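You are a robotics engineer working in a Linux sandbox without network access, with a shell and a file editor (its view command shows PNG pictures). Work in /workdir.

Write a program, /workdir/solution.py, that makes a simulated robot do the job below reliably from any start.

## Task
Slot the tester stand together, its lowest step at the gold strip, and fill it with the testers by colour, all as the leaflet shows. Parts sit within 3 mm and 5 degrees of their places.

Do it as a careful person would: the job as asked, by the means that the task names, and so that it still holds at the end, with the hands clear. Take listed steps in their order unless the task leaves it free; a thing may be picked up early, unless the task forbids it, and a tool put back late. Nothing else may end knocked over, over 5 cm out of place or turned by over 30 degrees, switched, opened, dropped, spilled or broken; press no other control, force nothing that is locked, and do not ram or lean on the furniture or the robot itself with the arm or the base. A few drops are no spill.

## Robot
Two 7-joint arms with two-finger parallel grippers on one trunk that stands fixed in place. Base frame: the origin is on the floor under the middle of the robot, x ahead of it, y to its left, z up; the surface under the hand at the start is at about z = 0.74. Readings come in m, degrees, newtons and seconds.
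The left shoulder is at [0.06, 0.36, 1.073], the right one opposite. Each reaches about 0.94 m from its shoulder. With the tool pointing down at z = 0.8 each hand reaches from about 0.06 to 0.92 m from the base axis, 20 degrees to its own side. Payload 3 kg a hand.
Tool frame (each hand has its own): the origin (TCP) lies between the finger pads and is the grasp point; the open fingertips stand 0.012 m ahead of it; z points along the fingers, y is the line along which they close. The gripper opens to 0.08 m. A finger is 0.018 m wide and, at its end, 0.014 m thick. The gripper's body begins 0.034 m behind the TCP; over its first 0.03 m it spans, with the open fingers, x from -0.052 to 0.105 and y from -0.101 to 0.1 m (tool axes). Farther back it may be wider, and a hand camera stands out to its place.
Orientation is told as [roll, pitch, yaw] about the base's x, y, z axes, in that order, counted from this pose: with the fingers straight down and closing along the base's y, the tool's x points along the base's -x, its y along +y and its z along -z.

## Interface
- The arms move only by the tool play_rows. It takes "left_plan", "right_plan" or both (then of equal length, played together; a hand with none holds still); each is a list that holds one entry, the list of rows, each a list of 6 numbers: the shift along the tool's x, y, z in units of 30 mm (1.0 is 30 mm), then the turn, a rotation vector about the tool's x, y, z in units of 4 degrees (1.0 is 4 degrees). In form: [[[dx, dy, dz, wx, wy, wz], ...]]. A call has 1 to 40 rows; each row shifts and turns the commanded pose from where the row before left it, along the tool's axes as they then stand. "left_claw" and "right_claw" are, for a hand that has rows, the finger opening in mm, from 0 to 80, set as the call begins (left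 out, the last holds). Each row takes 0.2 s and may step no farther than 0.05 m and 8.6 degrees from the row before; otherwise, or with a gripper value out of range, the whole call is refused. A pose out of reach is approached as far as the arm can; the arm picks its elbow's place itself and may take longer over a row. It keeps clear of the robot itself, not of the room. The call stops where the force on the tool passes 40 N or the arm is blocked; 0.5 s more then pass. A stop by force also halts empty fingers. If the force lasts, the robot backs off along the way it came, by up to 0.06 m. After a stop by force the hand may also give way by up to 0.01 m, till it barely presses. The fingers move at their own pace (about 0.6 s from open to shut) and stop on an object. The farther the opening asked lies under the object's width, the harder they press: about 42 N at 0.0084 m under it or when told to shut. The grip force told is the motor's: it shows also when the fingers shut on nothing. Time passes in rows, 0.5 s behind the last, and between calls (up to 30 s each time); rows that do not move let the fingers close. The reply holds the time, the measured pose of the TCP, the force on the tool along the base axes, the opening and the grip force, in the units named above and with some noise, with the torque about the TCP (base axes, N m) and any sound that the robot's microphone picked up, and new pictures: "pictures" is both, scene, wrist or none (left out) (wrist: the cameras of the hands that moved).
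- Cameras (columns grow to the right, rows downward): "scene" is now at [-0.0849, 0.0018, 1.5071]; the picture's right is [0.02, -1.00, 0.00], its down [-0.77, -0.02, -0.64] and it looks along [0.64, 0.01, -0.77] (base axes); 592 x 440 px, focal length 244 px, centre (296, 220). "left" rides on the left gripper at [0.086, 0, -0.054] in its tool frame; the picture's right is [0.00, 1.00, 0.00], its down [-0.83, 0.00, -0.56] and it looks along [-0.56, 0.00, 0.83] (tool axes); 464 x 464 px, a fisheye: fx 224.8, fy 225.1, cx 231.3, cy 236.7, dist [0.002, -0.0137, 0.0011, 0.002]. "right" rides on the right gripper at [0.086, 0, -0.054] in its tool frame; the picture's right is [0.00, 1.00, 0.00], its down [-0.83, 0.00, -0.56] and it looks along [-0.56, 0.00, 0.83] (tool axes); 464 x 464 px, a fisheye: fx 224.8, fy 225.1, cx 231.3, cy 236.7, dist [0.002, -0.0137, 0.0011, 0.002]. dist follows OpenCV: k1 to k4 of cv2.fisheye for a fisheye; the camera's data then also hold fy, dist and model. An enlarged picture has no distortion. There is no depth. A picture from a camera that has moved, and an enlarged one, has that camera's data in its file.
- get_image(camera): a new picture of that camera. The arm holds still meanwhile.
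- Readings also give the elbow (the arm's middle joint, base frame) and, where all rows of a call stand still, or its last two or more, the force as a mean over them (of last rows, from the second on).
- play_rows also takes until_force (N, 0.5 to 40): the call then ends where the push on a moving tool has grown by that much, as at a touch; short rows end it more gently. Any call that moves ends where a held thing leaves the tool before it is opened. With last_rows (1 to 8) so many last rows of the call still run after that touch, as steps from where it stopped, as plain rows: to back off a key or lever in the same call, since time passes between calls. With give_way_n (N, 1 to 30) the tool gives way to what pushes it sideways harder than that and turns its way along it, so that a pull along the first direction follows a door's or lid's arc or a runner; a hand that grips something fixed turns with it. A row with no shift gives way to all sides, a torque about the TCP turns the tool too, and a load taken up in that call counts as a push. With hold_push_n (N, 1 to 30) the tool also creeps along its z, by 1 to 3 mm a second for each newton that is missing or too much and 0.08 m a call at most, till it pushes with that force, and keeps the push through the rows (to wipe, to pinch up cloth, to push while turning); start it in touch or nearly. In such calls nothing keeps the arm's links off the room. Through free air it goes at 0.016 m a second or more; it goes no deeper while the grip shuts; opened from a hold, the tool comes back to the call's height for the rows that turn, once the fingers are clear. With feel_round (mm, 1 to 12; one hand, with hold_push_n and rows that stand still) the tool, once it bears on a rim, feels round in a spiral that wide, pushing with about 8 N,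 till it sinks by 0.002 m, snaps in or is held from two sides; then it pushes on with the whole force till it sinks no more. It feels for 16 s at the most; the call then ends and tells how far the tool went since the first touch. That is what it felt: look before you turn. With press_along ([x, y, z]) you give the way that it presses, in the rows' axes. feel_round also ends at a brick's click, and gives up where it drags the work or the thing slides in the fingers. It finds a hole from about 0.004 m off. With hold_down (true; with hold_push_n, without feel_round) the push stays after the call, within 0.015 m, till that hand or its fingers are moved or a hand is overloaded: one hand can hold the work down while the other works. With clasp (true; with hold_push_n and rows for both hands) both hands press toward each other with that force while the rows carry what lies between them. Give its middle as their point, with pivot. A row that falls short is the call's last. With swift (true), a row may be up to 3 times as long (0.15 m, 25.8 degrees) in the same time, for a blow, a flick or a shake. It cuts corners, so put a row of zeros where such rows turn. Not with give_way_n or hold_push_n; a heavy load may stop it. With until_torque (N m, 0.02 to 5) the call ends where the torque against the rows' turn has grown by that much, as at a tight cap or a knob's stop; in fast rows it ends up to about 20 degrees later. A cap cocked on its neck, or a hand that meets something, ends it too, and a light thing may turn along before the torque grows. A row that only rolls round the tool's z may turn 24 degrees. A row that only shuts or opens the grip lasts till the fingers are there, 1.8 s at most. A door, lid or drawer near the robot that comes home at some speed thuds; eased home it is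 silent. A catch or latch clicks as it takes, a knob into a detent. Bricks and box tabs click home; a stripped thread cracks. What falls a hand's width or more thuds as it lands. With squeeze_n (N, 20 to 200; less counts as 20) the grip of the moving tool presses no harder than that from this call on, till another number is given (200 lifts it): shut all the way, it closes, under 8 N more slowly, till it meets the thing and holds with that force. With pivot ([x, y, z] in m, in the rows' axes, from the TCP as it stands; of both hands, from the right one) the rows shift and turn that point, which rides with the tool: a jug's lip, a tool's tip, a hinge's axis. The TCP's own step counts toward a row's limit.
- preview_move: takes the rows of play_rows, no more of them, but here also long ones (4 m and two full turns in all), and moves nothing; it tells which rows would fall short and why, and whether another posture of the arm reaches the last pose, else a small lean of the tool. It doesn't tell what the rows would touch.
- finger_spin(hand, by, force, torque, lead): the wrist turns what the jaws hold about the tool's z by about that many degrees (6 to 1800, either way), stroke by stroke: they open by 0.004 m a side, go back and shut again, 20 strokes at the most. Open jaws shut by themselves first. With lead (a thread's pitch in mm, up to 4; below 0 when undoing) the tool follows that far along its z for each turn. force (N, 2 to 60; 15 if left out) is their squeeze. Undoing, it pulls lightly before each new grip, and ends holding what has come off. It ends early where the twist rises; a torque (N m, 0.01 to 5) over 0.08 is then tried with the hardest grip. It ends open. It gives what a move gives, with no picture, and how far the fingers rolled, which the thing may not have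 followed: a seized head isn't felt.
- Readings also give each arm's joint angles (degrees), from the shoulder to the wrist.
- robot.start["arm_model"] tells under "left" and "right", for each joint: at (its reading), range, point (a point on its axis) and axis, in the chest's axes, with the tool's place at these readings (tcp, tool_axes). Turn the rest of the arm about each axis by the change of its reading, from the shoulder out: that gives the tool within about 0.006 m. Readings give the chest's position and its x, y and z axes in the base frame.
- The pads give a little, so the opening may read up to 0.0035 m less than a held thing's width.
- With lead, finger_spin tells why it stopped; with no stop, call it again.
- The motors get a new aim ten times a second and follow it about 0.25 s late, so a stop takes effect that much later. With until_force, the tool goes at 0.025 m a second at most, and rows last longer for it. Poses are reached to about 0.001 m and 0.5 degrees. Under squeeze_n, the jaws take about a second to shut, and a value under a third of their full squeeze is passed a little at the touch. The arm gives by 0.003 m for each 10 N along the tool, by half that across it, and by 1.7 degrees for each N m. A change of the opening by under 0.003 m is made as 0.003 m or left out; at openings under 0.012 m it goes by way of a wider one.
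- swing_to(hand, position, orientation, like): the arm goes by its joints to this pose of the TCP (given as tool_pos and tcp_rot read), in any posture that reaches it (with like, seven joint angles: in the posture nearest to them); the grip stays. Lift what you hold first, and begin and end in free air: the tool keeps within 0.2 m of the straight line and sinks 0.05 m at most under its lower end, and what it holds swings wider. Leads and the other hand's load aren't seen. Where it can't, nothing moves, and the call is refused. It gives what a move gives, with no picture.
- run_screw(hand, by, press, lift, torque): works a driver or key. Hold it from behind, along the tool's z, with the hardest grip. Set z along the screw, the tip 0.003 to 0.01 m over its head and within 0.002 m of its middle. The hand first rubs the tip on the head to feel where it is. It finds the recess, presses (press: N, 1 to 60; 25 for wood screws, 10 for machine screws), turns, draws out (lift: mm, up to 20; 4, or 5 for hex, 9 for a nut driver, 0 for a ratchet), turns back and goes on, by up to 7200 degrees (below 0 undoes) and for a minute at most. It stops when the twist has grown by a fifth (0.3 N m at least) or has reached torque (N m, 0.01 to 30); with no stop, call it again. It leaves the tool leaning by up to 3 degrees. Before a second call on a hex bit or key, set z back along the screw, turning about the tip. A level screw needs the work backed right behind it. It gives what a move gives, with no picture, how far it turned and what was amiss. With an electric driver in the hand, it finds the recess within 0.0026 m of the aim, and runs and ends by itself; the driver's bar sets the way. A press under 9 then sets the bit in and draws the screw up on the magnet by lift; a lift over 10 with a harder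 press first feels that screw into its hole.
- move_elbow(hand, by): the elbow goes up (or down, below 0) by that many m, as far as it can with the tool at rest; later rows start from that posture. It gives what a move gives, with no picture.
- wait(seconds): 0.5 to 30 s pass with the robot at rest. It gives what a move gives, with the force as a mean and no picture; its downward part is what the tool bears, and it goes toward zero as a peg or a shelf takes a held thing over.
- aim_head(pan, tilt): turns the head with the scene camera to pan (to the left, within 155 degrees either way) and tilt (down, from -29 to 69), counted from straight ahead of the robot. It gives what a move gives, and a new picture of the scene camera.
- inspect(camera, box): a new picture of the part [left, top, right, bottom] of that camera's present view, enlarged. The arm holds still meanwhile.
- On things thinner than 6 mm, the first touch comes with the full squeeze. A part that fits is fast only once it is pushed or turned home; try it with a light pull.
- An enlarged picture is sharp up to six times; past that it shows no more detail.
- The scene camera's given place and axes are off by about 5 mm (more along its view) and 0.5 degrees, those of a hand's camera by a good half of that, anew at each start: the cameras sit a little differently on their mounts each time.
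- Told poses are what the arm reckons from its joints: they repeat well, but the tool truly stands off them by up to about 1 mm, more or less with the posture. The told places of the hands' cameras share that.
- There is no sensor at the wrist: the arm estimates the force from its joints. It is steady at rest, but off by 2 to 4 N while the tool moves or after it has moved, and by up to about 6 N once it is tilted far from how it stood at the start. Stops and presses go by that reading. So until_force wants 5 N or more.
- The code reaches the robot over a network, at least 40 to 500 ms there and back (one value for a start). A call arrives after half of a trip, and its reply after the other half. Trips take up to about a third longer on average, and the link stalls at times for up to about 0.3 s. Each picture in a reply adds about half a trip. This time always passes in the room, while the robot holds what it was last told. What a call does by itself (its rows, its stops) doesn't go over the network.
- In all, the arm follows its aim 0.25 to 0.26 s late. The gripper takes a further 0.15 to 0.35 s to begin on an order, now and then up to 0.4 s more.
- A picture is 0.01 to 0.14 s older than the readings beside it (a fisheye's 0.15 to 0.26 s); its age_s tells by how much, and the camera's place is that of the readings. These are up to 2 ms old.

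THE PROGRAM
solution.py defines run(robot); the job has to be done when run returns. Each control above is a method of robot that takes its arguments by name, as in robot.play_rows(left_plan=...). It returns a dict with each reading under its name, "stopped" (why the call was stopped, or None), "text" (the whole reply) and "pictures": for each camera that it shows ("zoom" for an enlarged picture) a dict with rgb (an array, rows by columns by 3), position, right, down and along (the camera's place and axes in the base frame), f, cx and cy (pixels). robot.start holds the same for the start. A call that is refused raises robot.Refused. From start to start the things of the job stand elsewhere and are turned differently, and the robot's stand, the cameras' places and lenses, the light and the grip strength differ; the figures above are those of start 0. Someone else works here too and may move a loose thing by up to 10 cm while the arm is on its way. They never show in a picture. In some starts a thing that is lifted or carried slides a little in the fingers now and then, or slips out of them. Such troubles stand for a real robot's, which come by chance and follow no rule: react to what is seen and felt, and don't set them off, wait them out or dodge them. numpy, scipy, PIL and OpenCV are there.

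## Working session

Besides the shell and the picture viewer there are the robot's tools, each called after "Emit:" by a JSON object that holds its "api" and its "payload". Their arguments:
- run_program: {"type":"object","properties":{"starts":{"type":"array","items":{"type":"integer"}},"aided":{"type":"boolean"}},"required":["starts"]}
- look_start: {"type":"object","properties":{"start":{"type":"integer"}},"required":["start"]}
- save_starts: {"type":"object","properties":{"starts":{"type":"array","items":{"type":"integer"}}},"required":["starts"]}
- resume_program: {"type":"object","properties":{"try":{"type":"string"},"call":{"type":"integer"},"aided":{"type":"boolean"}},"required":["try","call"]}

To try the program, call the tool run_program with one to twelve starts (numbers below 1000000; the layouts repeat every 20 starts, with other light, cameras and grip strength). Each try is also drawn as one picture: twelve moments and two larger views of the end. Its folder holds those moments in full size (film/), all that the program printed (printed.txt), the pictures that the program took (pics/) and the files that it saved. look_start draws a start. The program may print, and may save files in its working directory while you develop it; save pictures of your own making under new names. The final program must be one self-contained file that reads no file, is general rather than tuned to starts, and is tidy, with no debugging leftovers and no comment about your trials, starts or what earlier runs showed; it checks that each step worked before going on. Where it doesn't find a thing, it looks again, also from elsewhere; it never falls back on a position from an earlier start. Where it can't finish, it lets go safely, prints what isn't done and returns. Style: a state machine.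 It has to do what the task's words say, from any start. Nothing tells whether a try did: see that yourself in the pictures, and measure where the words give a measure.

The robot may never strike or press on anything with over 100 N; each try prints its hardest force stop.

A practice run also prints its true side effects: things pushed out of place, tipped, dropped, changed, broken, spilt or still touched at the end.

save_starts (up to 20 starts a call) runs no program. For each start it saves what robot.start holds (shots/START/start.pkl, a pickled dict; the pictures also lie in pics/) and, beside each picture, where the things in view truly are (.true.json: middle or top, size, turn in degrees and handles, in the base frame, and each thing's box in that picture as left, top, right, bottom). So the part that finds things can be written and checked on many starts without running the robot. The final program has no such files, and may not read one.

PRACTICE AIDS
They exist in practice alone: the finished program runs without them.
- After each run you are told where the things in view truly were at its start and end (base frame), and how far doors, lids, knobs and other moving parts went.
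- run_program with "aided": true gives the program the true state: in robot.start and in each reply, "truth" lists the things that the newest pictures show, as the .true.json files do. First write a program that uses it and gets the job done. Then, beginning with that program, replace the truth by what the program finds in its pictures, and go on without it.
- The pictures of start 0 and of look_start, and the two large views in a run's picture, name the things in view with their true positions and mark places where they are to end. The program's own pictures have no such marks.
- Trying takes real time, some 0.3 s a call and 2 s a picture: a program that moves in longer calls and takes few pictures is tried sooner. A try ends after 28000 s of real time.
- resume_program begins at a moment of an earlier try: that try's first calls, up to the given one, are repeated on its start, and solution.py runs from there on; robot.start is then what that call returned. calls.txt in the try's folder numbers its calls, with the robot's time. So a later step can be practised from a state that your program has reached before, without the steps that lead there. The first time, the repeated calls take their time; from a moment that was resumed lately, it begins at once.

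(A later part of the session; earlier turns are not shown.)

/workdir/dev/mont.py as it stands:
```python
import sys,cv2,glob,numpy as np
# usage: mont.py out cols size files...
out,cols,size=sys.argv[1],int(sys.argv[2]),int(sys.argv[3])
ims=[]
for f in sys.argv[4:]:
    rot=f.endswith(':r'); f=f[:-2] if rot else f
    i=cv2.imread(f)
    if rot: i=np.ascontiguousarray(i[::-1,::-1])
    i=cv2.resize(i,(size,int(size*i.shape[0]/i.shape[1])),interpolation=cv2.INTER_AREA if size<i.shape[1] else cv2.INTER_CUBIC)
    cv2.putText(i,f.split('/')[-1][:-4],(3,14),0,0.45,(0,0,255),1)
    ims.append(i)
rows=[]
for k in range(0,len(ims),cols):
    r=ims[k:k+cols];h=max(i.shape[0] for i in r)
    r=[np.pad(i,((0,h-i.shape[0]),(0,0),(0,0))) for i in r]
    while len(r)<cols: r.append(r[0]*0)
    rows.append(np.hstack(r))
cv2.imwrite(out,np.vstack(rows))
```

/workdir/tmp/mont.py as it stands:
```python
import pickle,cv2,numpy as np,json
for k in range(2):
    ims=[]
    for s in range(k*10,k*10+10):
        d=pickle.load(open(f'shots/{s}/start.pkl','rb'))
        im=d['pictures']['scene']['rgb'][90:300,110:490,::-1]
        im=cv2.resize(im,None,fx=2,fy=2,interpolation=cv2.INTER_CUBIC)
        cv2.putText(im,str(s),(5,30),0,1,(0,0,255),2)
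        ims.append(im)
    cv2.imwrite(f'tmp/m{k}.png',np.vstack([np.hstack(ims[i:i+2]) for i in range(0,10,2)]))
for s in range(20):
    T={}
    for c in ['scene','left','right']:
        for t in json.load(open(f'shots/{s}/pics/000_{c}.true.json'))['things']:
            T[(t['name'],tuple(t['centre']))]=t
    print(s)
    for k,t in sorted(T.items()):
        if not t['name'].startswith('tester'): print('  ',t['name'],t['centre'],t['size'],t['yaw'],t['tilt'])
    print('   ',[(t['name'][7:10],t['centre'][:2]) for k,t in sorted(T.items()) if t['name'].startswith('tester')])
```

```bash
cd /workdir; cat runs/058_start396/printed.txt | head -20; sed -n 140,222p runs/058_start396/calls.txt | cut -c1-170; ls runs/058_start396/pics | sed -n 150,260p | grep png | tr '\n' ' '
```

```text
Not done: cross brace, pot shelf, middle shelf, top shelf, header sign, pink spray, purple spray, teal spray, black spray, brown dropper, red dropper, orange dropper, blue dropper, white pot, yellow pot, green pot
140 278.0 s play_rows
141 279.3 s play_rows
142 281.0 s play_rows
143 283.1 s swing_to
144 284.9 s wait
145 285.8 s play_rows
146 286.7 s play_rows
147 289.1 s swing_to
148 290.9 s play_rows
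149 294.5 s swing_to
150 295.6 s play_rows
151 298.2 s swing_to
152 300.5 s swing_to
153 301.7 s aim_head
154 302.1 s inspect
155 316.4 s swing_to
156 317.7 s play_rows
157 319.1 s aim_head
158 319.4 s inspect
159 323.1 s swing_to
160 324.6 s play_rows
161 325.9 s play_rows
162 328.0 s play_rows
163 329.5 s play_rows
164 330.9 s play_rows
165 332.2 s play_rows
166 335.4 s swing_to
167 338.8 s swing_to
168 343.3 s swing_to
169 344.8 s play_rows
170 346.6 s play_rows
171 348.3 s wait
172 349.5 s swing_to
173 350.8 s play_rows
174 352.7 s play_rows
175 354.4 s wait
176 359.7 s swing_to
177 361.1 s play_rows
178 363.1 s play_rows
179 364.8 s wait
180 366.2 s swing_to
181 367.6 s play_rows
182 369.3 s play_rows
183 371.1 s play_rows
184 372.3 s play_rows
185 373.7 s swing_to
186 375.0 s play_rows
187 376.9 s play_rows
188 378.9 s play_rows
189 380.2 s play_rows
190 381.5 s swing_to
191 382.9 s play_rows
192 384.6 s play_rows
193 386.4 s play_rows
194 387.7 s play_rows
195 389.1 s swing_to
196 390.4 s play_rows
197 392.3 s play_rows
198 394.3 s play_rows
199 395.5 s play_rows
200 396.9 s swing_to
201 398.2 s play_rows
202 400.0 s play_rows
203 401.9 s play_rows
204 403.1 s play_rows
205 404.5 s swing_to
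206 405.8 s play_rows
207 407.7 s play_rows
208 409.7 s play_rows
209 410.8 s play_rows
210 416.2 s swing_to
211 417.5 s play_rows
212 419.3 s play_rows
213 420.8 s play_rows
214 421.9 s play_rows
215 423.3 s play_rows
216 425.1 s play_rows
217 426.7 s play_rows
218 427.9 s play_rows
219 433.1 s swing_to
220 435.5 s swing_to
221 436.6 s play_rows
222 438.2 s play_rows
```

```bash
cd /workdir; ls runs/058_start396/pics | grep png | tr '\n' ' '; sed -n 118,145p runs/058_start396/calls.txt | cut -c1-170; cat runs/058_start396/pics/$(ls runs/058_start396/pics | grep json | head -1) | head -30
```

```text
000_left.png 000_right.png 000_scene.png 004_scene.png 005_zoom.png 006_zoom.png 010_left.png 013_left.png 015_left.png 023_right.png 025_right.png 028_right.png 031_right.png 040_right.png 049_left.png 058_left.png 065_left.png 089_left.png 093_left.png 101_left.png 102_scene.png 103_zoom.png 106_left.png 107_scene.png 108_zoom.png 111_left.png 112_scene.png 113_zoom.png 115_left.png 116_scene.png 117_zoom.png 123_right.png 131_right.png 133_scene.png 134_zoom.png 137_right.png 138_scene.png 139_zoom.png 142_right.png 143_scene.png 144_zoom.png 146_right.png 147_scene.png 148_zoom.png 151_right.png 161_left.png 173_left.png 176_left.png 179_scene.png 180_zoom.png 182_right.png 184_scene.png 185_zoom.png 187_left.png 197_right.png 201_right.png 206_right.png 210_right.png 215_right.png 221_right.png 226_right.png 231_right.png 237_right.png 242_right.png 247_right.png 253_left.png 118 239.9 s play_rows
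119 241.0 s play_rows
120 242.3 s aim_head
121 242.7 s inspect
122 244.6 s play_rows
123 246.3 s play_rows
124 247.8 s aim_head
125 248.1 s inspect
126 249.9 s play_rows
127 252.4 s swing_to
128 253.7 s play_rows
129 255.2 s play_rows
130 257.4 s play_rows
131 258.9 s play_rows
132 260.2 s play_rows
133 261.5 s play_rows
134 265.4 s swing_to
135 268.6 s swing_to
136 271.6 s swing_to
137 272.9 s play_rows
138 274.5 s play_rows
139 276.6 s play_rows
140 278.0 s play_rows
141 279.3 s play_rows
142 281.0 s play_rows
143 283.1 s swing_to
144 284.9 s wait
145 285.8 s play_rows
{"position": [0.5012, 0.3344, 1.0871], "right": [0.0001, 1.0, 0.0018], "down": [0.8276, -0.0012, 0.5612], "along": [0.5612, 0.0014, -0.8276], "f": 224.8, "cx": 231.3, "cy": 236.7, "fy": 225.1, "dist": [0.002, -0.0137, 0.0011, 0.002], "model": "fisheye", "age_s": 0.233}
```

```bash
cd /workdir; P=runs/058_start396/pics; python3 dev/mont.py tmp/m396.png 3 600 $P/161_left.png $P/173_left.png $P/176_left.png $P/180_zoom.png $P/197_right.png $P/201_right.png $P/210_right.png $P/215_right.png $P/242_right.png
```

```text
(no output)
```

View /workdir/tmp/m396.png

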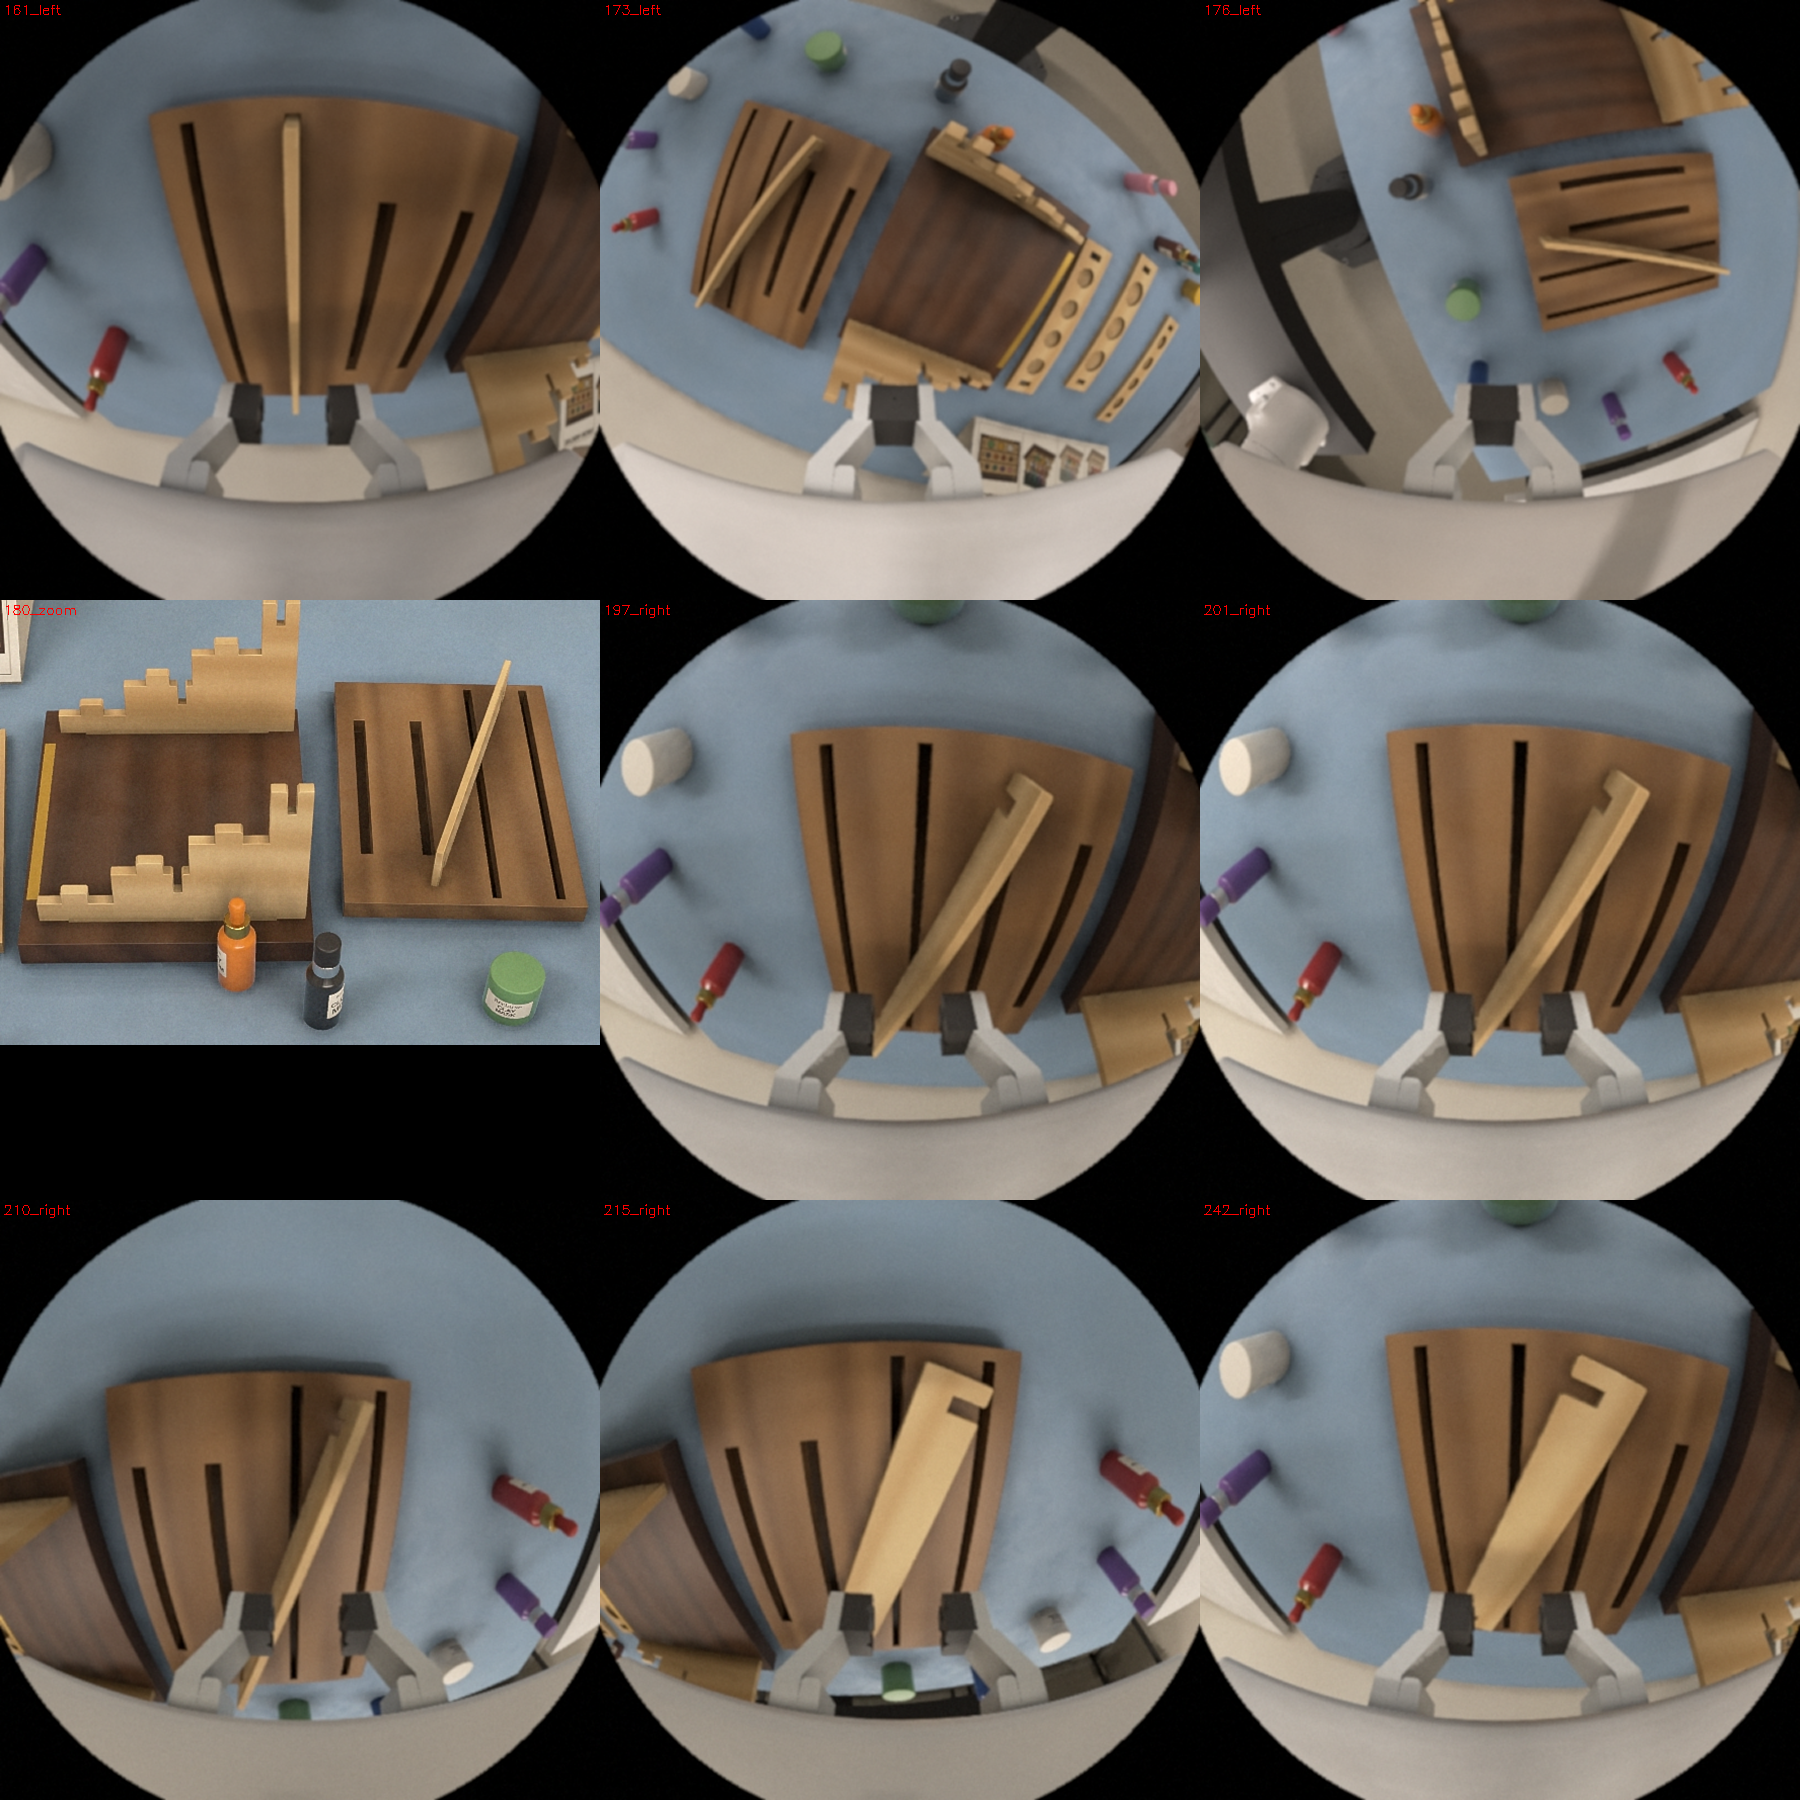

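```bash
cd /workdir; cat src/20_vision.py; cat tmp/st.py; cat dev/resume.sh
```

```text
# ---------------------------------------------------------------------------------------------------
# Pictures
# ---------------------------------------------------------------------------------------------------

TABLE_RGB = np.array([116, 140, 165], np.float32) / 255
# Hue, saturation and brightness of each material, once a picture is balanced on the table's blue.
COLOURS = {
    "table": (210, 0.30, 0.60), "shade": (212, 0.30, 0.38), "wood": (39, 0.40, 0.68), "walnut": (23, 0.37, 0.32),
    "rack": (31, 0.48, 0.42), "sign": (110, 0.18, 0.20), "white": (60, 0.04, 0.80), "grey": (60, 0.04, 0.50),
    "yellow": (45, 0.69, 0.72), "green": (112, 0.32, 0.58), "pink": (340, 0.29, 0.72), "purple": (264, 0.44, 0.52),
    "teal": (178, 0.55, 0.52), "black": (220, 0.06, 0.21), "brown": (17, 0.52, 0.33), "red": (2, 0.63, 0.50),
    "orange": (28, 0.70, 0.62), "blue": (228, 0.55, 0.48),
}


def sample(image, pixels):
    """The image's values at an array of pixels with three axes; 0 outside."""
    pixels = np.clip(pixels, -1e4, 1e4).astype(np.float32)
    return cv2.remap(image, pixels[..., 0], pixels[..., 1], cv2.INTER_LINEAR)


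class View:
    """A picture, with the pose of its camera and the solids of the hand that carries it."""

    def __init__(self, picture, correction=np.eye(4), hand=()):
        self.rgb = np.asarray(picture["rgb"], np.float32) / 255
        axes = np.array([picture["right"], picture["down"], picture["along"]], float).T
        self.told = frame(np.array(picture["position"]) * 1000, Rotation.from_matrix(axes).as_matrix())
        self.pose = self.told @ correction
        self.focal = np.array([picture["f"], picture.get("fy", picture["f"])], float)
        self.centre = np.array([picture["cx"], picture["cy"]], float)
        self.distortion = picture["dist"] if picture.get("model") == "fisheye" else None
        self.size = np.array(self.rgb.shape[1::-1])
        self.hand = list(hand)

    @property
    def eye(self):
        return self.pose[:3, 3]

    def project(self, points):
        """Pixels of points that are given in the camera's axes."""
        if self.distortion is None:
            return self.centre + self.focal * points[..., :2] / np.maximum(points[..., 2:], 1e-3)
        radius = np.maximum(np.hypot(points[..., 0], points[..., 1]), 1e-9)
        angle = np.minimum(np.arctan2(radius, points[..., 2]), 1.5)
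        bent = angle * (1 + sum(k * angle ** (2 * i + 2) for i, k in enumerate(self.distortion)))
        return self.centre + self.focal * points[..., :2] * (bent / radius)[..., None]

    def pixels(self, points):
        return self.project(apply(inverse(self.pose), points))

    def contains(self, pixels, margin=3):
        inside = ((pixels > margin) & (pixels < self.size - 1 - margin)).all(-1)
        if self.distortion is not None:
            inside &= np.linalg.norm(pixels - self.centre, axis=-1) < self.size[0] / 2 + 14 - margin
        return inside

    def shows(self, points, blockers):
        """Which of the points are in sight."""
        seen = sample(self.free, self.pixels(points)[None])[0] > 0.99
        for solid in blockers:
            seen &= ~solid.hides(self.eye, points + unit(self.eye - points), grow=-0.2)
        return seen

    def share(self, materials):
        return sum(self.materials[name] for name in materials) * self.free

    @cached_property
    def free(self):
        """1 where the picture shows the room, 0 where it shows the hand or nothing."""
        mask = self.contains(grid(*map(np.arange, self.size)), 0).reshape(self.size).T.astype(np.uint8).copy()
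        for solid in self.hand:
            points = solid.skin(8)
            for piece in np.array_split(points[np.argsort(self.pixels(points)[:, 0])], 1 + len(points) // 150):
                cv2.fillConvexPoly(mask, cv2.convexHull(self.pixels(piece).round().astype(np.int32)), 0)
        return cv2.erode(mask, np.ones((7, 7), np.uint8)).astype(np.float32)

    @cached_property
    def gradient(self):
        """The change of each colour along x and y, as a share of the brightness round about."""
        smooth, level = (cv2.GaussianBlur(self.rgb, (0, 0), blur) for blur in (0.8, 6))
        return [cv2.Sobel(smooth, cv2.CV_32F, dx, 1 - dx, scale=1 / 8) / (level + 0.12) for dx in (1, 0)]

    @cached_property
    def balanced(self):
        """The picture scaled so that the table has its own blue."""
        pixels = self.pixels(grid(np.arange(300, 800, 8), np.arange(-550, 550, 8), [TABLE_Z]))[None]
        seen = sample(self.rgb, pixels)[sample(self.free, pixels) > 0.99]
        blueness = (seen[:, 2] - seen[:, 0]) / (seen.sum(1) + 0.1)
        if len(seen) < 30:
            return self.rgb
        table = seen[blueness > np.percentile(blueness, 90) - 0.045]
        return cv2.GaussianBlur(self.rgb, (0, 0), 0.6) * TABLE_RGB / np.median(table, 0)

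    @cached_property
    def materials(self):
        """For each material, how likely each pixel shows it."""
        hue, saturation, brightness = cv2.split(cv2.cvtColor(self.balanced.astype(np.float32), cv2.COLOR_RGB2HSV))
        hue, brightness = np.radians(hue), np.log(brightness + 0.04)
        likely = {}
        for name, (h, s, v) in COLOURS.items():
            off_hue = 2 * saturation * s * (1 - np.cos(hue - np.float32(np.radians(h)))) / 0.055 ** 2
            off_saturation = ((saturation - s) / (0.05 + 0.1 * s)) ** 2
            off_brightness = ((brightness - np.float32(np.log(v + 0.04))) / 0.24) ** 2
            likely[name] = (1 + (off_hue + off_saturation + off_brightness) / 8) ** -5
        total = sum(likely.values()) + 0.002
        return {name: (value / total).astype(np.float32) for name, value in likely.items()}


# ---------------------------------------------------------------------------------------------------
# Measuring things, by their edges
# ---------------------------------------------------------------------------------------------------

@dataclass
class Fit:
    pose: np.ndarray
    quality: float  # the share of the expected edges that the pictures show
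    count: int      # how many edge samples were expected
    shown: float = 1.0  # their share of those that would show if nothing hid them

    def beats(self, other):
        """Whether this fit is clearly the better one."""
        return self.quality > other.quality + 0.1 and self.quality * self.count > 1.15 * other.quality * other.count


def edge_profiles(view, pixels, normals, reach):
    """The strength (0 to 1) of edges found across each expected edge, and their exact offsets."""
    offsets = np.arange(-reach - 1, reach + 2)
    line = pixels[:, None] + offsets[:, None] * normals[:, None]
    tangents = normals[:, ::-1] * (1, -1)
    gx, gy = (sum(sample(part, line + along * tangents[:, None]) for along in (-1.5, 0, 1.5)) / 3
              for part in view.gradient)
    across, along = (np.linalg.norm(gx * way[:, :1, None] + gy * way[:, 1:, None], axis=-1)
                     for way in (normals, tangents))
    before, here, after = across[:, :-2], across[:, 1:-1], across[:, 2:]
    clean = np.maximum(here - 1.5 * along[:, 1:-1], 0) ** 2
    strength = clean / (clean + 0.025 ** 2) * (here > before) * (here >= after) * view.contains(line[:, 1:-1])
    return strength, offsets[1:-1] + 0.5 * (after - before) / np.maximum(2 * here - before - after, 1e-9)


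def gather_edges(shape, views, placing, guess, spread, blockers):
    """For the shape's edges in sight: how they move with each unknown, and the edges found near them."""
    found = []
    for view in views:
        to_camera = placing(guess, view)
        points, tangents = shape.edges(inverse(to_camera)[:3, 3])
        pixels = view.project(apply(to_camera, points))
        ways = view.project(apply(to_camera, points + 0.1 * tangents)) - pixels
        lengths = np.linalg.norm(ways, axis=1) * np.linalg.norm(apply(to_camera, points), axis=1)
        seen = view.contains(pixels) & (lengths > 0.02 * view.focal[0])  # an edge seen end-on tells nothing
        in_room = apply(view.pose @ to_camera, points)
        for solid in list(blockers) + view.hand:
            seen &= ~solid.hides(view.eye, in_room + 1.0 * unit(view.eye - in_room), grow=-0.2)
        if seen.any():
            points, pixels, normals = points[seen], pixels[seen], unit(ways[seen, ::-1] * (1, -1))
            nudged = [view.project(apply(placing(guess + 0.01 * step, view), points)) for step in np.eye(len(guess))]
            slopes = [((there - pixels) * normals).sum(1) * 100 for there in nudged]
            found.append((view, pixels, normals, np.array(slopes).T))
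    if not found:
        return None
    slopes = np.concatenate([item[3] for item in found])
    reach = int(np.clip(2.2 * np.percentile(np.linalg.norm(slopes * spread, axis=1), 85), 5, 60))
    profiles = [edge_profiles(view, pixels, normals, reach) for view, pixels, normals, _ in found]
    return slopes, np.concatenate([p[0] for p in profiles]), np.concatenate([p[1] for p in profiles])


def best_jump(slopes, strength, spread, guess, prior):
    """The change of the unknowns that lays most expected edges on found ones, by narrowing random trials."""
    random = np.random.default_rng(0)
    chosen = random.permutation(len(slopes))[:450]
    slopes, strength, reach = slopes[chosen], strength[chosen].astype(np.float32), strength.shape[1] // 2
    width = max(1.0, 0.2 * np.median(np.linalg.norm(slopes * spread, axis=1)))
    seeds, scatter = np.zeros((1, len(spread))), spread
    for _ in range(5):
        trials = seeds[random.integers(len(seeds), size=2500)] + random.normal(size=(2500, len(spread))) * scatter
        trials = np.concatenate([seeds, trials])
        padded = np.pad(strength, ((0, 0), (int(3 * width) + 2,) * 2))
        near = np.max([np.roll(padded, k, 1) * np.exp(-0.5 * (k / width) ** 2)
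                       for k in range(-int(2.5 * width), int(2.5 * width) + 1)], 0)
        columns = np.clip((trials @ slopes.T + reach + int(3 * width) + 2.5).astype(int), 0, near.shape[1] - 1)
        scores = near[np.arange(len(slopes)), columns].mean(1) - 0.002 * (((guess + trials) / prior) ** 2).sum(1)
        seeds = trials[np.argsort(-scores)[:25]]
        scatter, width = scatter * 0.45, max(0.9, width * 0.7)
    return seeds[0]


def fit_edges(shape, views, placing, prior, blockers=(), jumps=2):
    """Fit unknowns, expected near 0 within prior, where placing(unknowns, view) puts the shape in a camera."""
    prior = np.maximum(np.array(prior, float), 1e-4)
    guess = np.zeros(len(prior))
    for share in [1, 0.4, 0.4][:jumps] + [0, 0]:
        edges = gather_edges(shape, views, placing, guess, prior * share, blockers)
        if edges is None or len(edges[0]) < 12:
            return guess, 0.0, 0
        slopes, strength, offsets = edges
        change = best_jump(slopes, strength, prior * share, guess, prior) if share else np.zeros(len(prior))
        for width in (1.5, 1.0, 0.8, 0.7, 0.7):
            misses = offsets - (slopes @ change)[:, None]
            match = strength * np.exp(-0.5 * (misses / width) ** 2)
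            weights, misses = match.max(1), misses[np.arange(len(match)), match.argmax(1)]
            weighted = slopes.T * weights * min(1, 400 / len(weights))  # samples along an edge err alike
            change += np.linalg.solve(weighted @ slopes + np.diag(prior ** -2.0),
                                      weighted @ misses - (guess + change) / prior ** 2)
        guess, matched = guess + change, (np.abs(misses) < 1.0) & (weights > 0.15)
    telling = slopes[:, :2] ** 2 + 1e-9  # a shape that is off along one way still matches the edges that run that way
    return guess, float(min(matched.mean(), 0.2 + (matched @ telling / telling.sum(0)).min())), len(matched)


def fit_pose(shape, views, pose, prior, blockers=(), pivot=np.eye(4), jumps=2):
    """Measure a thing expected at pose; prior tells how far it may be off along and about the pivot's axes."""
    def placed(change):
        return pose @ pivot @ nudge(change) @ inverse(pivot)

    change, quality, count = fit_edges(shape, views, lambda change, view: inverse(view.pose) @ placed(change),
                                       prior, blockers, jumps)
    unhidden = max(len(shape.edges(apply(inverse(placed(change)), view.eye))[0]) for view in views)
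    return Fit(placed(change), quality, count, count / max(unhidden, 1))


def fit_plinth(shot, plinth, blockers):
    """Where the plinth seems to be, in views from a camera that is not yet set right."""
    fits = []
    for offset in ((0, 0), *circle(22, 6)):
        fits.append(fit_pose(PLINTH, shot, shift(*offset) @ plinth, (10, 10, 10, 0.5, 0.5, 1.5), blockers, jumps=3))
        if fits[-1].quality > 0.85:
            break
    return max(fits, key=lambda fit: fit.quality)


def fit_camera(shots, plinth, camera_prior, play, blockers):
    """Correct a camera by its shots of the plinth, each a list of views from one place; the plinth may be off by play.

    Sets the views right, and gives the camera's correction and the plinth's fit.
    """
    def placing(change, view):
        return inverse(view.told @ nudge(change[:6])) @ plinth @ nudge(change[6:])

    def misses(change):
        return np.r_[np.ravel([apply(placing(change, shot[0]), corners) - there for shot, there in zip(shots, seen)]),
                     change / prior]

    prior = np.array([*camera_prior, play, play, 0.5, 1e-3, 1e-3, play / 4])
    corners, views = slab(-135, 135, -112, 112, 0, 200), sum(shots, [])
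    seen = [apply(inverse(shot[0].pose) @ fit_plinth(shot, plinth, blockers).pose, corners) for shot in shots]
    rough = least_squares(misses, np.zeros(12), x_scale=prior).x
    fine, quality, count = fit_edges(PLINTH, views, lambda change, view: placing(rough + change, view),
                                     prior, blockers, jumps=0)
    change = rough + fine
    for view in views:
        view.pose = view.told @ nudge(change[:6])
    return nudge(change[:6]), Fit(plinth @ nudge(change[6:] * (1, 1, 0, 0, 0, 1)), quality, count)
# load a Job from a job_###.pkl (offline)
exec(open('/workdir/dev/dbg.py').read())
np.set_printoptions(precision=1,suppress=True,linewidth=200)
class R:
    class Refused(Exception): pass
def set_arm(a,pose,gap=None):
    j=a.chain.solve([pose])[0][0]; ang=Rotation.from_matrix((pose@inverse(DOWN))[:3,:3]).as_euler('xyz',degrees=True)
    a.link.reply=dict(a.link.reply,**{a.side+'_tool_pos':pose[:3,3]/1000,a.side+'_tcp_rot':ang,a.side+'_joint angles':j}); a.aim=pose
    if gap is not None: a.link.reply[a.side+'_finger_gap']=gap/1000
def job_of(d,n):
    st=pickle.load(open(f'/workdir/runs/{d}/job_{n:03d}.pkl','rb')); s=int(d.split('start')[1])%20
    r=R(); r.start=pickle.load(open(f'/workdir/shots/{s}/start.pkl','rb')); r.start.update(st['start']); J=Job(r)
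    nm=lambda p:getattr(p,'name',getattr(p,'side',None)); P={nm(x):x for x in J.world.things+J.arms}; P[None]=None
    for k,(l,p,f) in st['things'].items(): P[k].local,P[k].parent,P[k].grasped,P[k].grip=l,P[p],l,(P[k].grips or [None])[0]
    for a,c,m in zip(J.arms,st['corr'],st['aim']): a.camera_correction=c; set_arm(a,m)
    J.scene_correction,J.world.table,J.workplace=st['scene'],st['table'].reshape(-1,2),st['workplace']
    return J,P
#!/bin/bash
# usage: resume.sh runs/NNN_startS CALL [extra dev files]  -> builds a solution.py that goes on from that 'choose'
cd /workdir; python3 -c "import sys;print('RESUME=%r'%open('$1/job_%03d.pkl'%$2,'rb').read())" > tmp/resume_state.py; shift; shift; dev/build.sh dev/log.py tmp/resume_state.py "$@"
```

```bash
cd /workdir; cat src/10_shapes.py; cat dev/log.py
```

```text
# ---------------------------------------------------------------------------------------------------
# Shapes: edges for the cameras, solids for hiding and for keeping clear
# ---------------------------------------------------------------------------------------------------

@dataclass
class Solid:
    """A box, its upright edges rounded by radius (a cylinder where it has no width of its own)."""
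    pose: np.ndarray
    half: np.ndarray
    radius: float = 0.0

    def moved(self, pose):
        return Solid(pose @ self.pose, self.half, self.radius)

    @property
    def extent(self):
        return self.half + (self.radius, self.radius, 0)

    def distance(self, points):
        excess = np.abs((points - self.pose[:3, 3]) @ self.pose[:3, :3]) - self.half
        x, y, z = excess[..., 0], excess[..., 1], excess[..., 2]
        side = np.hypot(np.maximum(x, 0), np.maximum(y, 0)) + np.minimum(np.maximum(x, y), 0) - self.radius
        return np.hypot(np.maximum(side, 0), np.maximum(z, 0)) + np.minimum(np.maximum(side, z), 0)

    def hides(self, eye, points, grow=0.0):
        """Which of the points lie behind this solid as seen from eye."""
        start = (eye - self.pose[:3, 3]) @ self.pose[:3, :3]
        ray = (points - eye) @ self.pose[:3, :3]
        ray = np.where(np.abs(ray) < 1e-9, 1e-9, ray)
        near, far = (-self.extent - grow - start) / ray, (self.extent + grow - start) / ray
        enter, leave = np.minimum(near, far).max(-1), np.maximum(near, far).min(-1)
        return (enter < leave) & (enter < 1) & (leave > 0)

    def skin(self, step):
        """Points all over the surface."""
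        points = grid(*[np.linspace(-e, e, int(np.ceil(2 * e / step)) + 1) for e in self.extent])
        points = points[(np.abs(points) > self.extent - 1e-6).any(1)]
        if self.radius:
            points[:, :2] *= np.minimum(1, self.radius / np.maximum(np.hypot(*points[:, :2].T), 1e-6))[:, None]
        return apply(self.pose, points)


def box(x0, x1, y0, y1, z0, z1):
    low, high = np.array([x0, y0, z0], float), np.array([x1, y1, z1], float)
    return Solid(frame((low + high) / 2), np.abs(high - low) / 2)


def cylinder(radius, z0, z1):
    return Solid(shift(z=(z0 + z1) / 2), np.array([0, 0, abs(z1 - z0) / 2]), radius)


def moved(solids, pose):
    return [solid.moved(pose) for solid in solids]


def clearance(points, solids):
    """The least distance from each set of points (last axis but one) to the solids."""
    least = np.full(points.shape[:-2], 200.0)
    low, high = points.reshape(-1, 3).min(0), points.reshape(-1, 3).max(0)
    for solid in solids:
        reach = np.abs(solid.pose[:3, :3]) @ solid.extent + 100
        if (solid.pose[:3, 3] > low - reach).all() and (solid.pose[:3, 3] < high + reach).all():
            least = np.minimum(least, solid.distance(points).min(-1))
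    return least


class Shape:
    """A flat-faced part. Each edge sample is a point, a tangent and the normals of its two faces."""

    def __init__(self, solids=()):
        self.solids = list(solids)
        self.samples = np.zeros((0, 4, 3))

    def line(self, a, b, face, other_face, step=4.0, least=1):
        a, b = np.array(a, float), np.array(b, float)
        count = max(least, int(np.linalg.norm(b - a) / step))
        shares = (np.arange(count) + 1) / (count + 1) if least > 1 else (np.arange(count) + 0.5) / count
        rows = [(a + share * (b - a), unit(b - a), face, other_face) for share in shares]
        self.samples = np.concatenate([self.samples, np.array(rows, float)])

    def prism(self, outline, low, high, upright=False):
        """An anticlockwise outline in x, y drawn out along z, or (upright) one in x, z drawn out along y."""
        order = [0, 2, 1] if upright else [0, 1, 2]
        outline = np.array(outline, float)
        sides = np.roll(outline, -1, 0) - outline
        normals = np.c_[unit(sides[:, ::-1] * (1, -1)), np.zeros(len(sides))][:, order]
        axis = np.eye(3)[2][order]
        for i, (corner, side) in enumerate(zip(outline, sides)):
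            ends = [np.r_[corner, level][order] for level in (low, high)]
            self.line(*ends, normals[i - 1], normals[i], step=3.0, least=4)
            if np.hypot(*side) > 4:
                for end, face in zip(ends, (-axis, axis)):
                    self.line(end, end + np.r_[side, 0][order], normals[i], face)
        return self

    def rim(self, outline, z, up=1):
        """The outline of an opening or an inlay in a level face."""
        for a, b in zip(outline, np.roll(outline, -1, 0)):
            self.line((*a, z), (*b, z), (0, 0, up), (0, 0, up), step=3.0)
        return self

    def add(self, other, pose):
        samples = other.samples @ pose[:3, :3].T
        samples[:, 0] += pose[:3, 3]
        self.samples = np.concatenate([self.samples, samples])
        self.solids += moved(other.solids, pose)
        return self

    def edges(self, eye):
        """Points and tangents of the edges that show from eye."""
        points, tangents = self.samples[:, 0], self.samples[:, 1]
        facing = np.einsum("nk,nfk->nf", unit(eye - points), self.samples[:, 2:])
        grazing = (facing.min(1) > 0) & (facing.min(1) < 0.06)
        seen = (facing.max(1) > 0.01) & ~grazing
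        for solid in self.solids:
            seen &= ~solid.hides(eye, points + 0.3 * self.samples[:, 2:].sum(1), grow=-0.1)
        return points[seen], tangents[seen]

    @cached_property
    def skin(self):
        return np.concatenate([solid.skin(10) for solid in self.solids])

    def overlaps(self, pose, solids):
        """Whether a good share of the part, at that pose, would lie inside the solids."""
        core = 0.9 * self.skin + 0.1 * self.skin.mean(0)
        return np.mean(clearance(apply(pose, core)[:, None], solids) < 0) > 0.15


class Turned(Shape):
    """A round part, by its outline of (radius, z) from the foot up; its colour changes at the heights in bands."""

    def __init__(self, outline, bands, solids):
        super().__init__(solids)
        self.outline, self.bands = np.array(outline, float), bands
        self.radius, self.height = self.outline.max(0)

    def edges(self, eye):
        corners, sides = self.outline[:-1], np.diff(self.outline, axis=0)
        bearing, span = np.arctan2(eye[1], eye[0]), np.hypot(*eye[:2])
        slant = sides[:, 1] * corners[:, 0] + sides[:, 0] * (eye[2] - corners[:, 1])
        limbs = np.arccos(np.clip(slant / np.maximum(sides[:, 1] * span, 1e-6), -1, 1))  # how far round each side shows
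        samples = [(0, 0, 0, 0, 0, 0)]  # radius, z and angle, and the tangent outward, upward and round
        for index, (corner, side, limb) in enumerate(zip(corners, sides, limbs)):
            count = int(np.hypot(*side) / 2.5 + 0.3) * (0.2 < limb < np.pi - 0.2)
            samples += [(*(corner + side * (k + 0.5) / count), way * limb, *unit(side), 0)
                        for k in range(count) for way in (-1, 1)]
            first, last = sorted((limbs[index - 1], limb))
            first = 0.0 if corner[1] in self.bands else first
            count = int((last - first) * corner[0] / 1.5 + 0.5)
            samples += [(*corner, way * (first + (last - first) * (k + 0.5) / count), 0, 0, 1)
                        for k in range(count) for way in (-1, 1)]
        radius, z, angle, outward, upward, around = np.array(samples[1:]).T
        cos, sin = np.cos(bearing + angle), np.sin(bearing + angle)
        points = np.c_[radius * cos, radius * sin, z]
        tangents = np.c_[outward * cos - around * sin, outward * sin + around * cos, upward]
        rays = points[:, None] + unit(eye - points)[:, None] * np.arange(1, 90, 1.5)[:, None]
        inside = np.interp(rays[..., 2], self.outline[:, 1], self.outline[:, 0]) - np.hypot(rays[..., 0], rays[..., 1])
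        seen = inside.max(1) < 0.2
        return points[seen], tangents[seen]


CHAMFER = 1.5
CHEEK_X = 108.3  # how far each cheek stands from the stand's middle
STEPS = ((-73, 20), (-15, 52), (43, 84))  # middle and height of the cheek's steps


def tab(middle, width, foot, height):
    """The outline of a chamfered tab, from right to left."""
    right, left, top, ease = middle + width / 2, middle - width / 2, foot + height, CHAMFER
    return [(right, foot), (right, top - ease), (right - ease, top),
            (left + ease, top), (left, top - ease), (left, foot)]


def notch(middle, width, mouth, depth):
    """The outline of a notch with a chamfered mouth, from right to left; it opens upward if depth > 0."""
    right, left, ease = middle + width / 2, middle - width / 2, np.sign(depth) * CHAMFER
    return [(right + CHAMFER, mouth), (right, mouth - ease), (right, mouth - depth),
            (left, mouth - depth), (left, mouth - ease), (left - CHAMFER, mouth)]


def make_cheek():
    """x runs from the low front to the post at the back; z = 0 is the shoulder above the tenon."""
    outline = [(-102, 0), (-80, 0), (-80, -12.5), (-78.5, -14), (78.5, -14), (80, -12.5), (80, 0), (102, 0), (102, 135)]
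    outline += notch(87, 7, 135, 22) + [(72, 135)]
    solids = [box(-80, 80, -4.5, 4.5, -14, 0), box(72, 102, -4.5, 4.5, 0, 135)]
    for middle, height in STEPS[::-1]:
        outline += [(middle + 29, height)] + (notch(5, 7, height, 20) if height == 52 else [])
        outline += tab(middle, 20, height, 12) + [(middle - 29, height)]
        solids += [box(middle - 29, middle + 29, -4.5, 4.5, 0, height),
                   box(middle - 10, middle + 10, -4.5, 4.5, height, height + 11)]
    return Shape(solids).prism(outline, -4.5, 4.5, upright=True)


def make_board(height, notch_depth):
    """The brace or the sign, standing on its notched edge."""
    outline = [(-125, 0)] + notch(-CHEEK_X, 10, 0, -notch_depth)[::-1] + notch(CHEEK_X, 10, 0, -notch_depth)[::-1]
    outline += [(125, 0), (125, height), (-125, height)]
    return Shape([box(-125, 125, -3, 3, 0, height)]).prism(outline, -3, 3, upright=True)


def make_shelf(pockets, radius):
    shape = Shape([box(-125, 125, -27, 27, 0, 12)]).prism(rectangle(-125, 125, -27, 27), 0, 12)
    for x in (-CHEEK_X, CHEEK_X):
        hole = rectangle(x - 5, x + 5, -10.5, 10.5)
        shape.rim(hole, 12).rim(hole, 0, up=-1)
    for x in pockets:
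        shape.rim(circle(radius, 32, (x, 0)), 12)
    return shape


def make_plinth():
    """z = 0 is the top; the gold strip runs along the front, at -y."""
    shape = Shape([box(-135, 135, -112, 112, -26, 0)]).prism(rectangle(-135, 135, -112, 112), -26, 0)
    for x in (-CHEEK_X, CHEEK_X):
        shape.rim(rectangle(x - 5, x + 5, -75.5, 85.5), 0)
    shape.rim(rectangle(-90, 90, -110, -100), 0)
    x, y, z = shape.samples[:, 0].T
    shape.samples = shape.samples[(y > -111) | (abs(x) > 94) | (z < -1)]  # the strip outshines the edge beside it
    return shape


BOTTLE_POCKETS, POT_POCKETS = (-75, -25, 25, 75), (-64.1, 0, 64.1)
PLINTH, CHEEK, BRACE, SIGN = make_plinth(), make_cheek(), make_board(40, 20), make_board(110, 14)
BOTTLE_SHELF, POT_SHELF = make_shelf(BOTTLE_POCKETS, 14.85), make_shelf(POT_POCKETS, 21)
BOTTLE = [(0, 0), (13.1, 0), (13.8, 0.7), (13.8, 51.5), (9.5, 57), (9.5, 58)]
SPRAY = Turned(BOTTLE + [(9.5, 69.2), (9.6, 87), (8.6, 88), (0, 88)], (58, 69.2),
               [cylinder(14, 0, 55), cylinder(9.5, 55, 88)])
DROPPER = Turned(BOTTLE + [(9.5, 70), (5.1, 70), (5.1, 77), (5.8, 84), (5.2, 88.3), (2.5, 89.2), (0, 89.2)], (58, 70),
                 [cylinder(14, 0, 55), cylinder(9.5, 55, 70), cylinder(6, 70, 89)])
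POT = Turned([(0, 0), (18.7, 0), (20.2, 1.5), (20.2, 40), (19.2, 41), (0, 41)], (), [cylinder(20, 0, 41)])
RACK = Shape([box(-135, 135, -95, 95, -20, 0)]).prism(rectangle(-135, 135, -95, 95), -20, 0)
RACK_SLOTS = ((CHEEK, shift(y=75)), (CHEEK, shift(y=25)), (BRACE, shift(0, -25, -14)), (SIGN, shift(0, -75, -14)))

LEAFLET_FACE = turn(y=30)
LEAFLET = Shape([box(0, 195, -212, 212, 0, 4), box(35, 195, -212, 212, 0, 45)])
LEAFLET.add(Shape([box(0, 40, -212, 212, 0, 304)]).prism(rectangle(0, 4, -212, 212), 0, 304), LEAFLET_FACE)


# ===================== DEV LOGGING (not part of the final program) =====================
import time as _time, pickle as _pickle, traceback as _tb
_log=open('log.txt','w'); _J=[None]; _n=[0]; _fits=[]; _calls=[0]
np.set_printoptions(precision=1,suppress=True,linewidth=200)
def L(*a):
    t=_J[0].link.reply['time_s'] if _J[0] else 0
    print('%5.1f #%d'%(t,_calls[0]),*a,file=_log,flush=True)
def _six(p): return np.r_[p[:3,3],yaw_of(p)]
_NAMES={id(v):k for k,v in list(globals().items()) if isinstance(v,Shape)}
_fit_pose=fit_pose
def fit_pose(shape,views,pose,prior,blockers=(),pivot=np.eye(4),jumps=2):
    f=_fit_pose(shape,views,pose,prior,blockers,pivot,jumps)
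    if hasattr(views[0],'tag'):
      L('      fit',_NAMES.get(id(shape),'group%d'%len(shape.solids)),'pr',prior[0],'d',change_of(inverse(pose@pivot)@f.pose@pivot),'q %.2f'%f.quality,f.count,'%.1f'%f.shown)
      for v in views:
        if not hasattr(v,'ov'): v.ov=cv2.resize((v.rgb[...,::-1]*255).astype(np.uint8),None,fx=2,fy=2,interpolation=cv2.INTER_CUBIC)
        P,_=shape.edges(apply(inverse(f.pose),v.eye)); P=apply(f.pose,P); ok=np.ones(len(P),bool)
        for s in list(blockers)+v.hand: ok&=~s.hides(v.eye,P+unit(v.eye-P),-0.2)
        for u in (v.pixels(P[ok])+0.5)*2-0.5:
            if 0<=u[0]<v.ov.shape[1]-1 and 0<=u[1]<v.ov.shape[0]-1: v.ov[int(u[1]+.5),int(u[0]+.5)]=(0,255,0) if f.quality>0.5 else (0,0,255)
        _dirty[v.tag]=v
    return f
_dirty={}
def _flush():
    for k,v in _dirty.items(): cv2.imwrite('ov_%03d.jpg'%k,v.ov,[1,88])
    _dirty.clear()
_look=Arm.look
def look(self,*a,**k):
    v=_look(self,*a,**k); v.tag=_calls[0]; L('   LOOK',self.side,v.tag); _snap(v); return v
Arm.look=look
def _snap(v):
    J=_J[0]; W=J.world
    st={'things':[(t.name,None if t.local is None else t.pose,getattr(t.parent,'name',getattr(t.parent,'side',None))) for t in W.things],
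        'corr':{a.side:a.camera_correction for a in J.arms},'scene':J.scene_correction,'tools':{a.side:(a.pose,a.gap,a.joints) for a in J.arms},
        'truth':J.link.reply.get('truth')}
    _pickle.dump(st,open('st_%03d.pkl'%_calls[0],'wb'))
_call=Link.call
def call(self,control,**a):
    _flush(); _calls[0]+=1
    try: r=_call(self,control,**a)
    except Exception as e: L('   REFUSED',control,e); raise
    side=a.get('hand') or ('left' if 'left_plan' in a else 'right')
    if control not in('aim_head','wait'):
        opt={k:v for k,v in a.items() if k in('until_force','hold_push_n','feel_round','left_claw','right_claw')}
        extra=[l for l in r['text'].split('\n') if not l.startswith(('time_s','left_','right_','chest','head pan','stopped in')) and l.strip() and 'joints allow' not in l]
        L('   ',control[:5],side[0],len(a.get(side+'_plan',[[]])[0]),opt or '',np.array(r[side+'_tool_pos'])*1000,np.array(r[side+'_tcp_rot']),'F',np.array(r[side+'_contact_force']),'gap %.1f'%(r[side+'_finger_gap']*1000),('STOP '+r['stopped'].split('; the commanded')[0].split('): ')[-1][:90]) if r['stopped'] else '',' | '.join(extra)[:200])
    return r
Link.call=call
_close=Link.close_up
def close_up(self,camera,*a):
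    _calls[0]+=1; v=_close(self,camera,*a)
    if len(a)>2: v.tag=_calls[0]; L('   SIDE',camera,v.tag,'f %.0f'%v.focal[0])
    return v
Link.close_up=close_up
_find=World.find
def find(self,thing,views,near=None,**k):
    r=_find(self,thing,views,near,**k)
    if thing.looks is not None: L('   find',thing.name,r,_six(thing.pose) if r else '','LYING' if r and thing.is_lying else '','near' if near is not None else '')
    return r
World.find=find
_fb=World.find_dropped
def find_dropped(self,b,*a):
    r=_fb(self,b,*a); L('   DROPPED',b.name,r,change_of(b.pose) if r else ''); return r
World.find_dropped=find_dropped
_slide=Job.slide_in
def slide_in(self,plan,goal):
    home=goal@inverse(plan.thing.local); _miss[0]=-1
    r=_slide(self,plan,goal); L('   SLIDE',plan.thing.name,plan.arm.side[0],r<=HOME_WITHIN,'end-home',plan.arm.pose[:3,3]-home[:3,3],'miss %.1f'%_miss[0],'fails',plan.thing.failures); return r
_miss=[0]; _tmiss=Thing.height_over
def miss(self,a,b): _miss[0]=_tmiss(self,a,b); return _miss[0]
Thing.height_over=miss
_seated=World.measure_seated
def measure_seated(self,thing,views,seat):
    r=_seated(self,thing,views,seat); L('   SEATED',thing.name,'q %.2f'%r.quality,'h %.1f'%_tmiss(thing,r.pose,seat)); return r
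World.measure_seated=measure_seated
_hold=World.measure_hold
def measure_hold(self,thing,view,*a):
    g=thing.grasped; r=_hold(self,thing,view,*a)
    if thing.local is not None and thing.grasped is not g: L('   SLID',thing.name,change_of(thing.grasped@inverse(g)))
    if not r: L('   HOLD False',thing.name)
    return r
World.measure_hold=measure_hold
Job.slide_in=slide_in
def _pname(p): return getattr(p,'name',getattr(p,'side',None))
def _save(J):
    st={'things':{t.name:(t.local,_pname(t.parent),t.failures) for t in J.world.things},'corr':[a.camera_correction for a in J.arms],
        'aim':[a.aim for a in J.arms],'scene':J.scene_correction,'table':J.world.table,'workplace':J.workplace,'calls':_calls[0],
        'lost':{t.name:(t.lost_at,next((i for i,g in enumerate(t.grips) if g is t.grip),None)) for t in J.world.things},
        'start':{k:J.link.robot.start[k] for k in('arm_model','chest position','chest axes')}}
    _pickle.dump(st,open('job_%03d.pkl'%_calls[0],'wb'))
def _restore(robot,st):
    robot.start.update(st['start']); robot.start['pictures']=robot.aim_head(pan=0,tilt=50)['pictures']; st['table']=st['table'].reshape(-1,2); J=Job(robot); P={_pname(x):x for x in J.world.things+J.arms}; P[None]=None
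    for n,(l,p,f) in st['things'].items(): P[n].local,P[n].parent,P[n].grasped,P[n].grip=l,P[p],l,(P[n].grips or [None])[0]
    for n,(l,g) in st.get('lost',{}).items(): P[n].lost_at,P[n].grip=l,None if g is None else P[n].grips[g]
    for a,c,m in zip(J.arms,st['corr'],st['aim']): a.camera_correction,a.aim=c,m
    J.scene_correction,J.world.table,J.workplace=st['scene'],st['table'],st['workplace']; _calls[0]=st['calls']
    J.survey=J.choose; J.surveyed=True
    return J
def _wrap(name):
    f=getattr(Job,name)
    def g(self,*a,**k):
        p=self.plan; t=_time.process_time()
        L('STATE',name,*((p.thing.name,p.arm.side,'turn',p.turn,'grip',[i for i,x in enumerate(p.thing.grips) if x is p.grip],'seating',p.seating) if p and name in('take','put') else [getattr(x,'name','') for x in a[:1]]))
        if name=='choose': _save(self)
        r=f(self,*a,**k); _flush()
        if name=='survey': L('workplace',None if self.workplace is None else _six(self.workplace))
        return r
    setattr(Job,name,g)
_fc=fit_camera
def fit_camera(*a):
    c,f=_fc(*a); L('   camera',change_of(c),_six(f.pose),'q %.2f'%f.quality); return c,f
for _s in ('recover','set_aside','look_for','report','survey','choose','take','put','check','hand_over','finish','failed','search','draw_plinth','review','relocate','lost','lay_down','shove'):
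    if hasattr(Job,_s): _wrap(_s)
def run(robot):
    _J[0]=_restore(robot,_pickle.loads(RESUME)) if 'RESUME' in globals() else Job(robot)
    if 'dev_setup' in globals(): dev_setup(_J[0])
    try: _J[0].run()
    except BaseException: L(_tb.format_exc()); raise
    finally: _flush()
```

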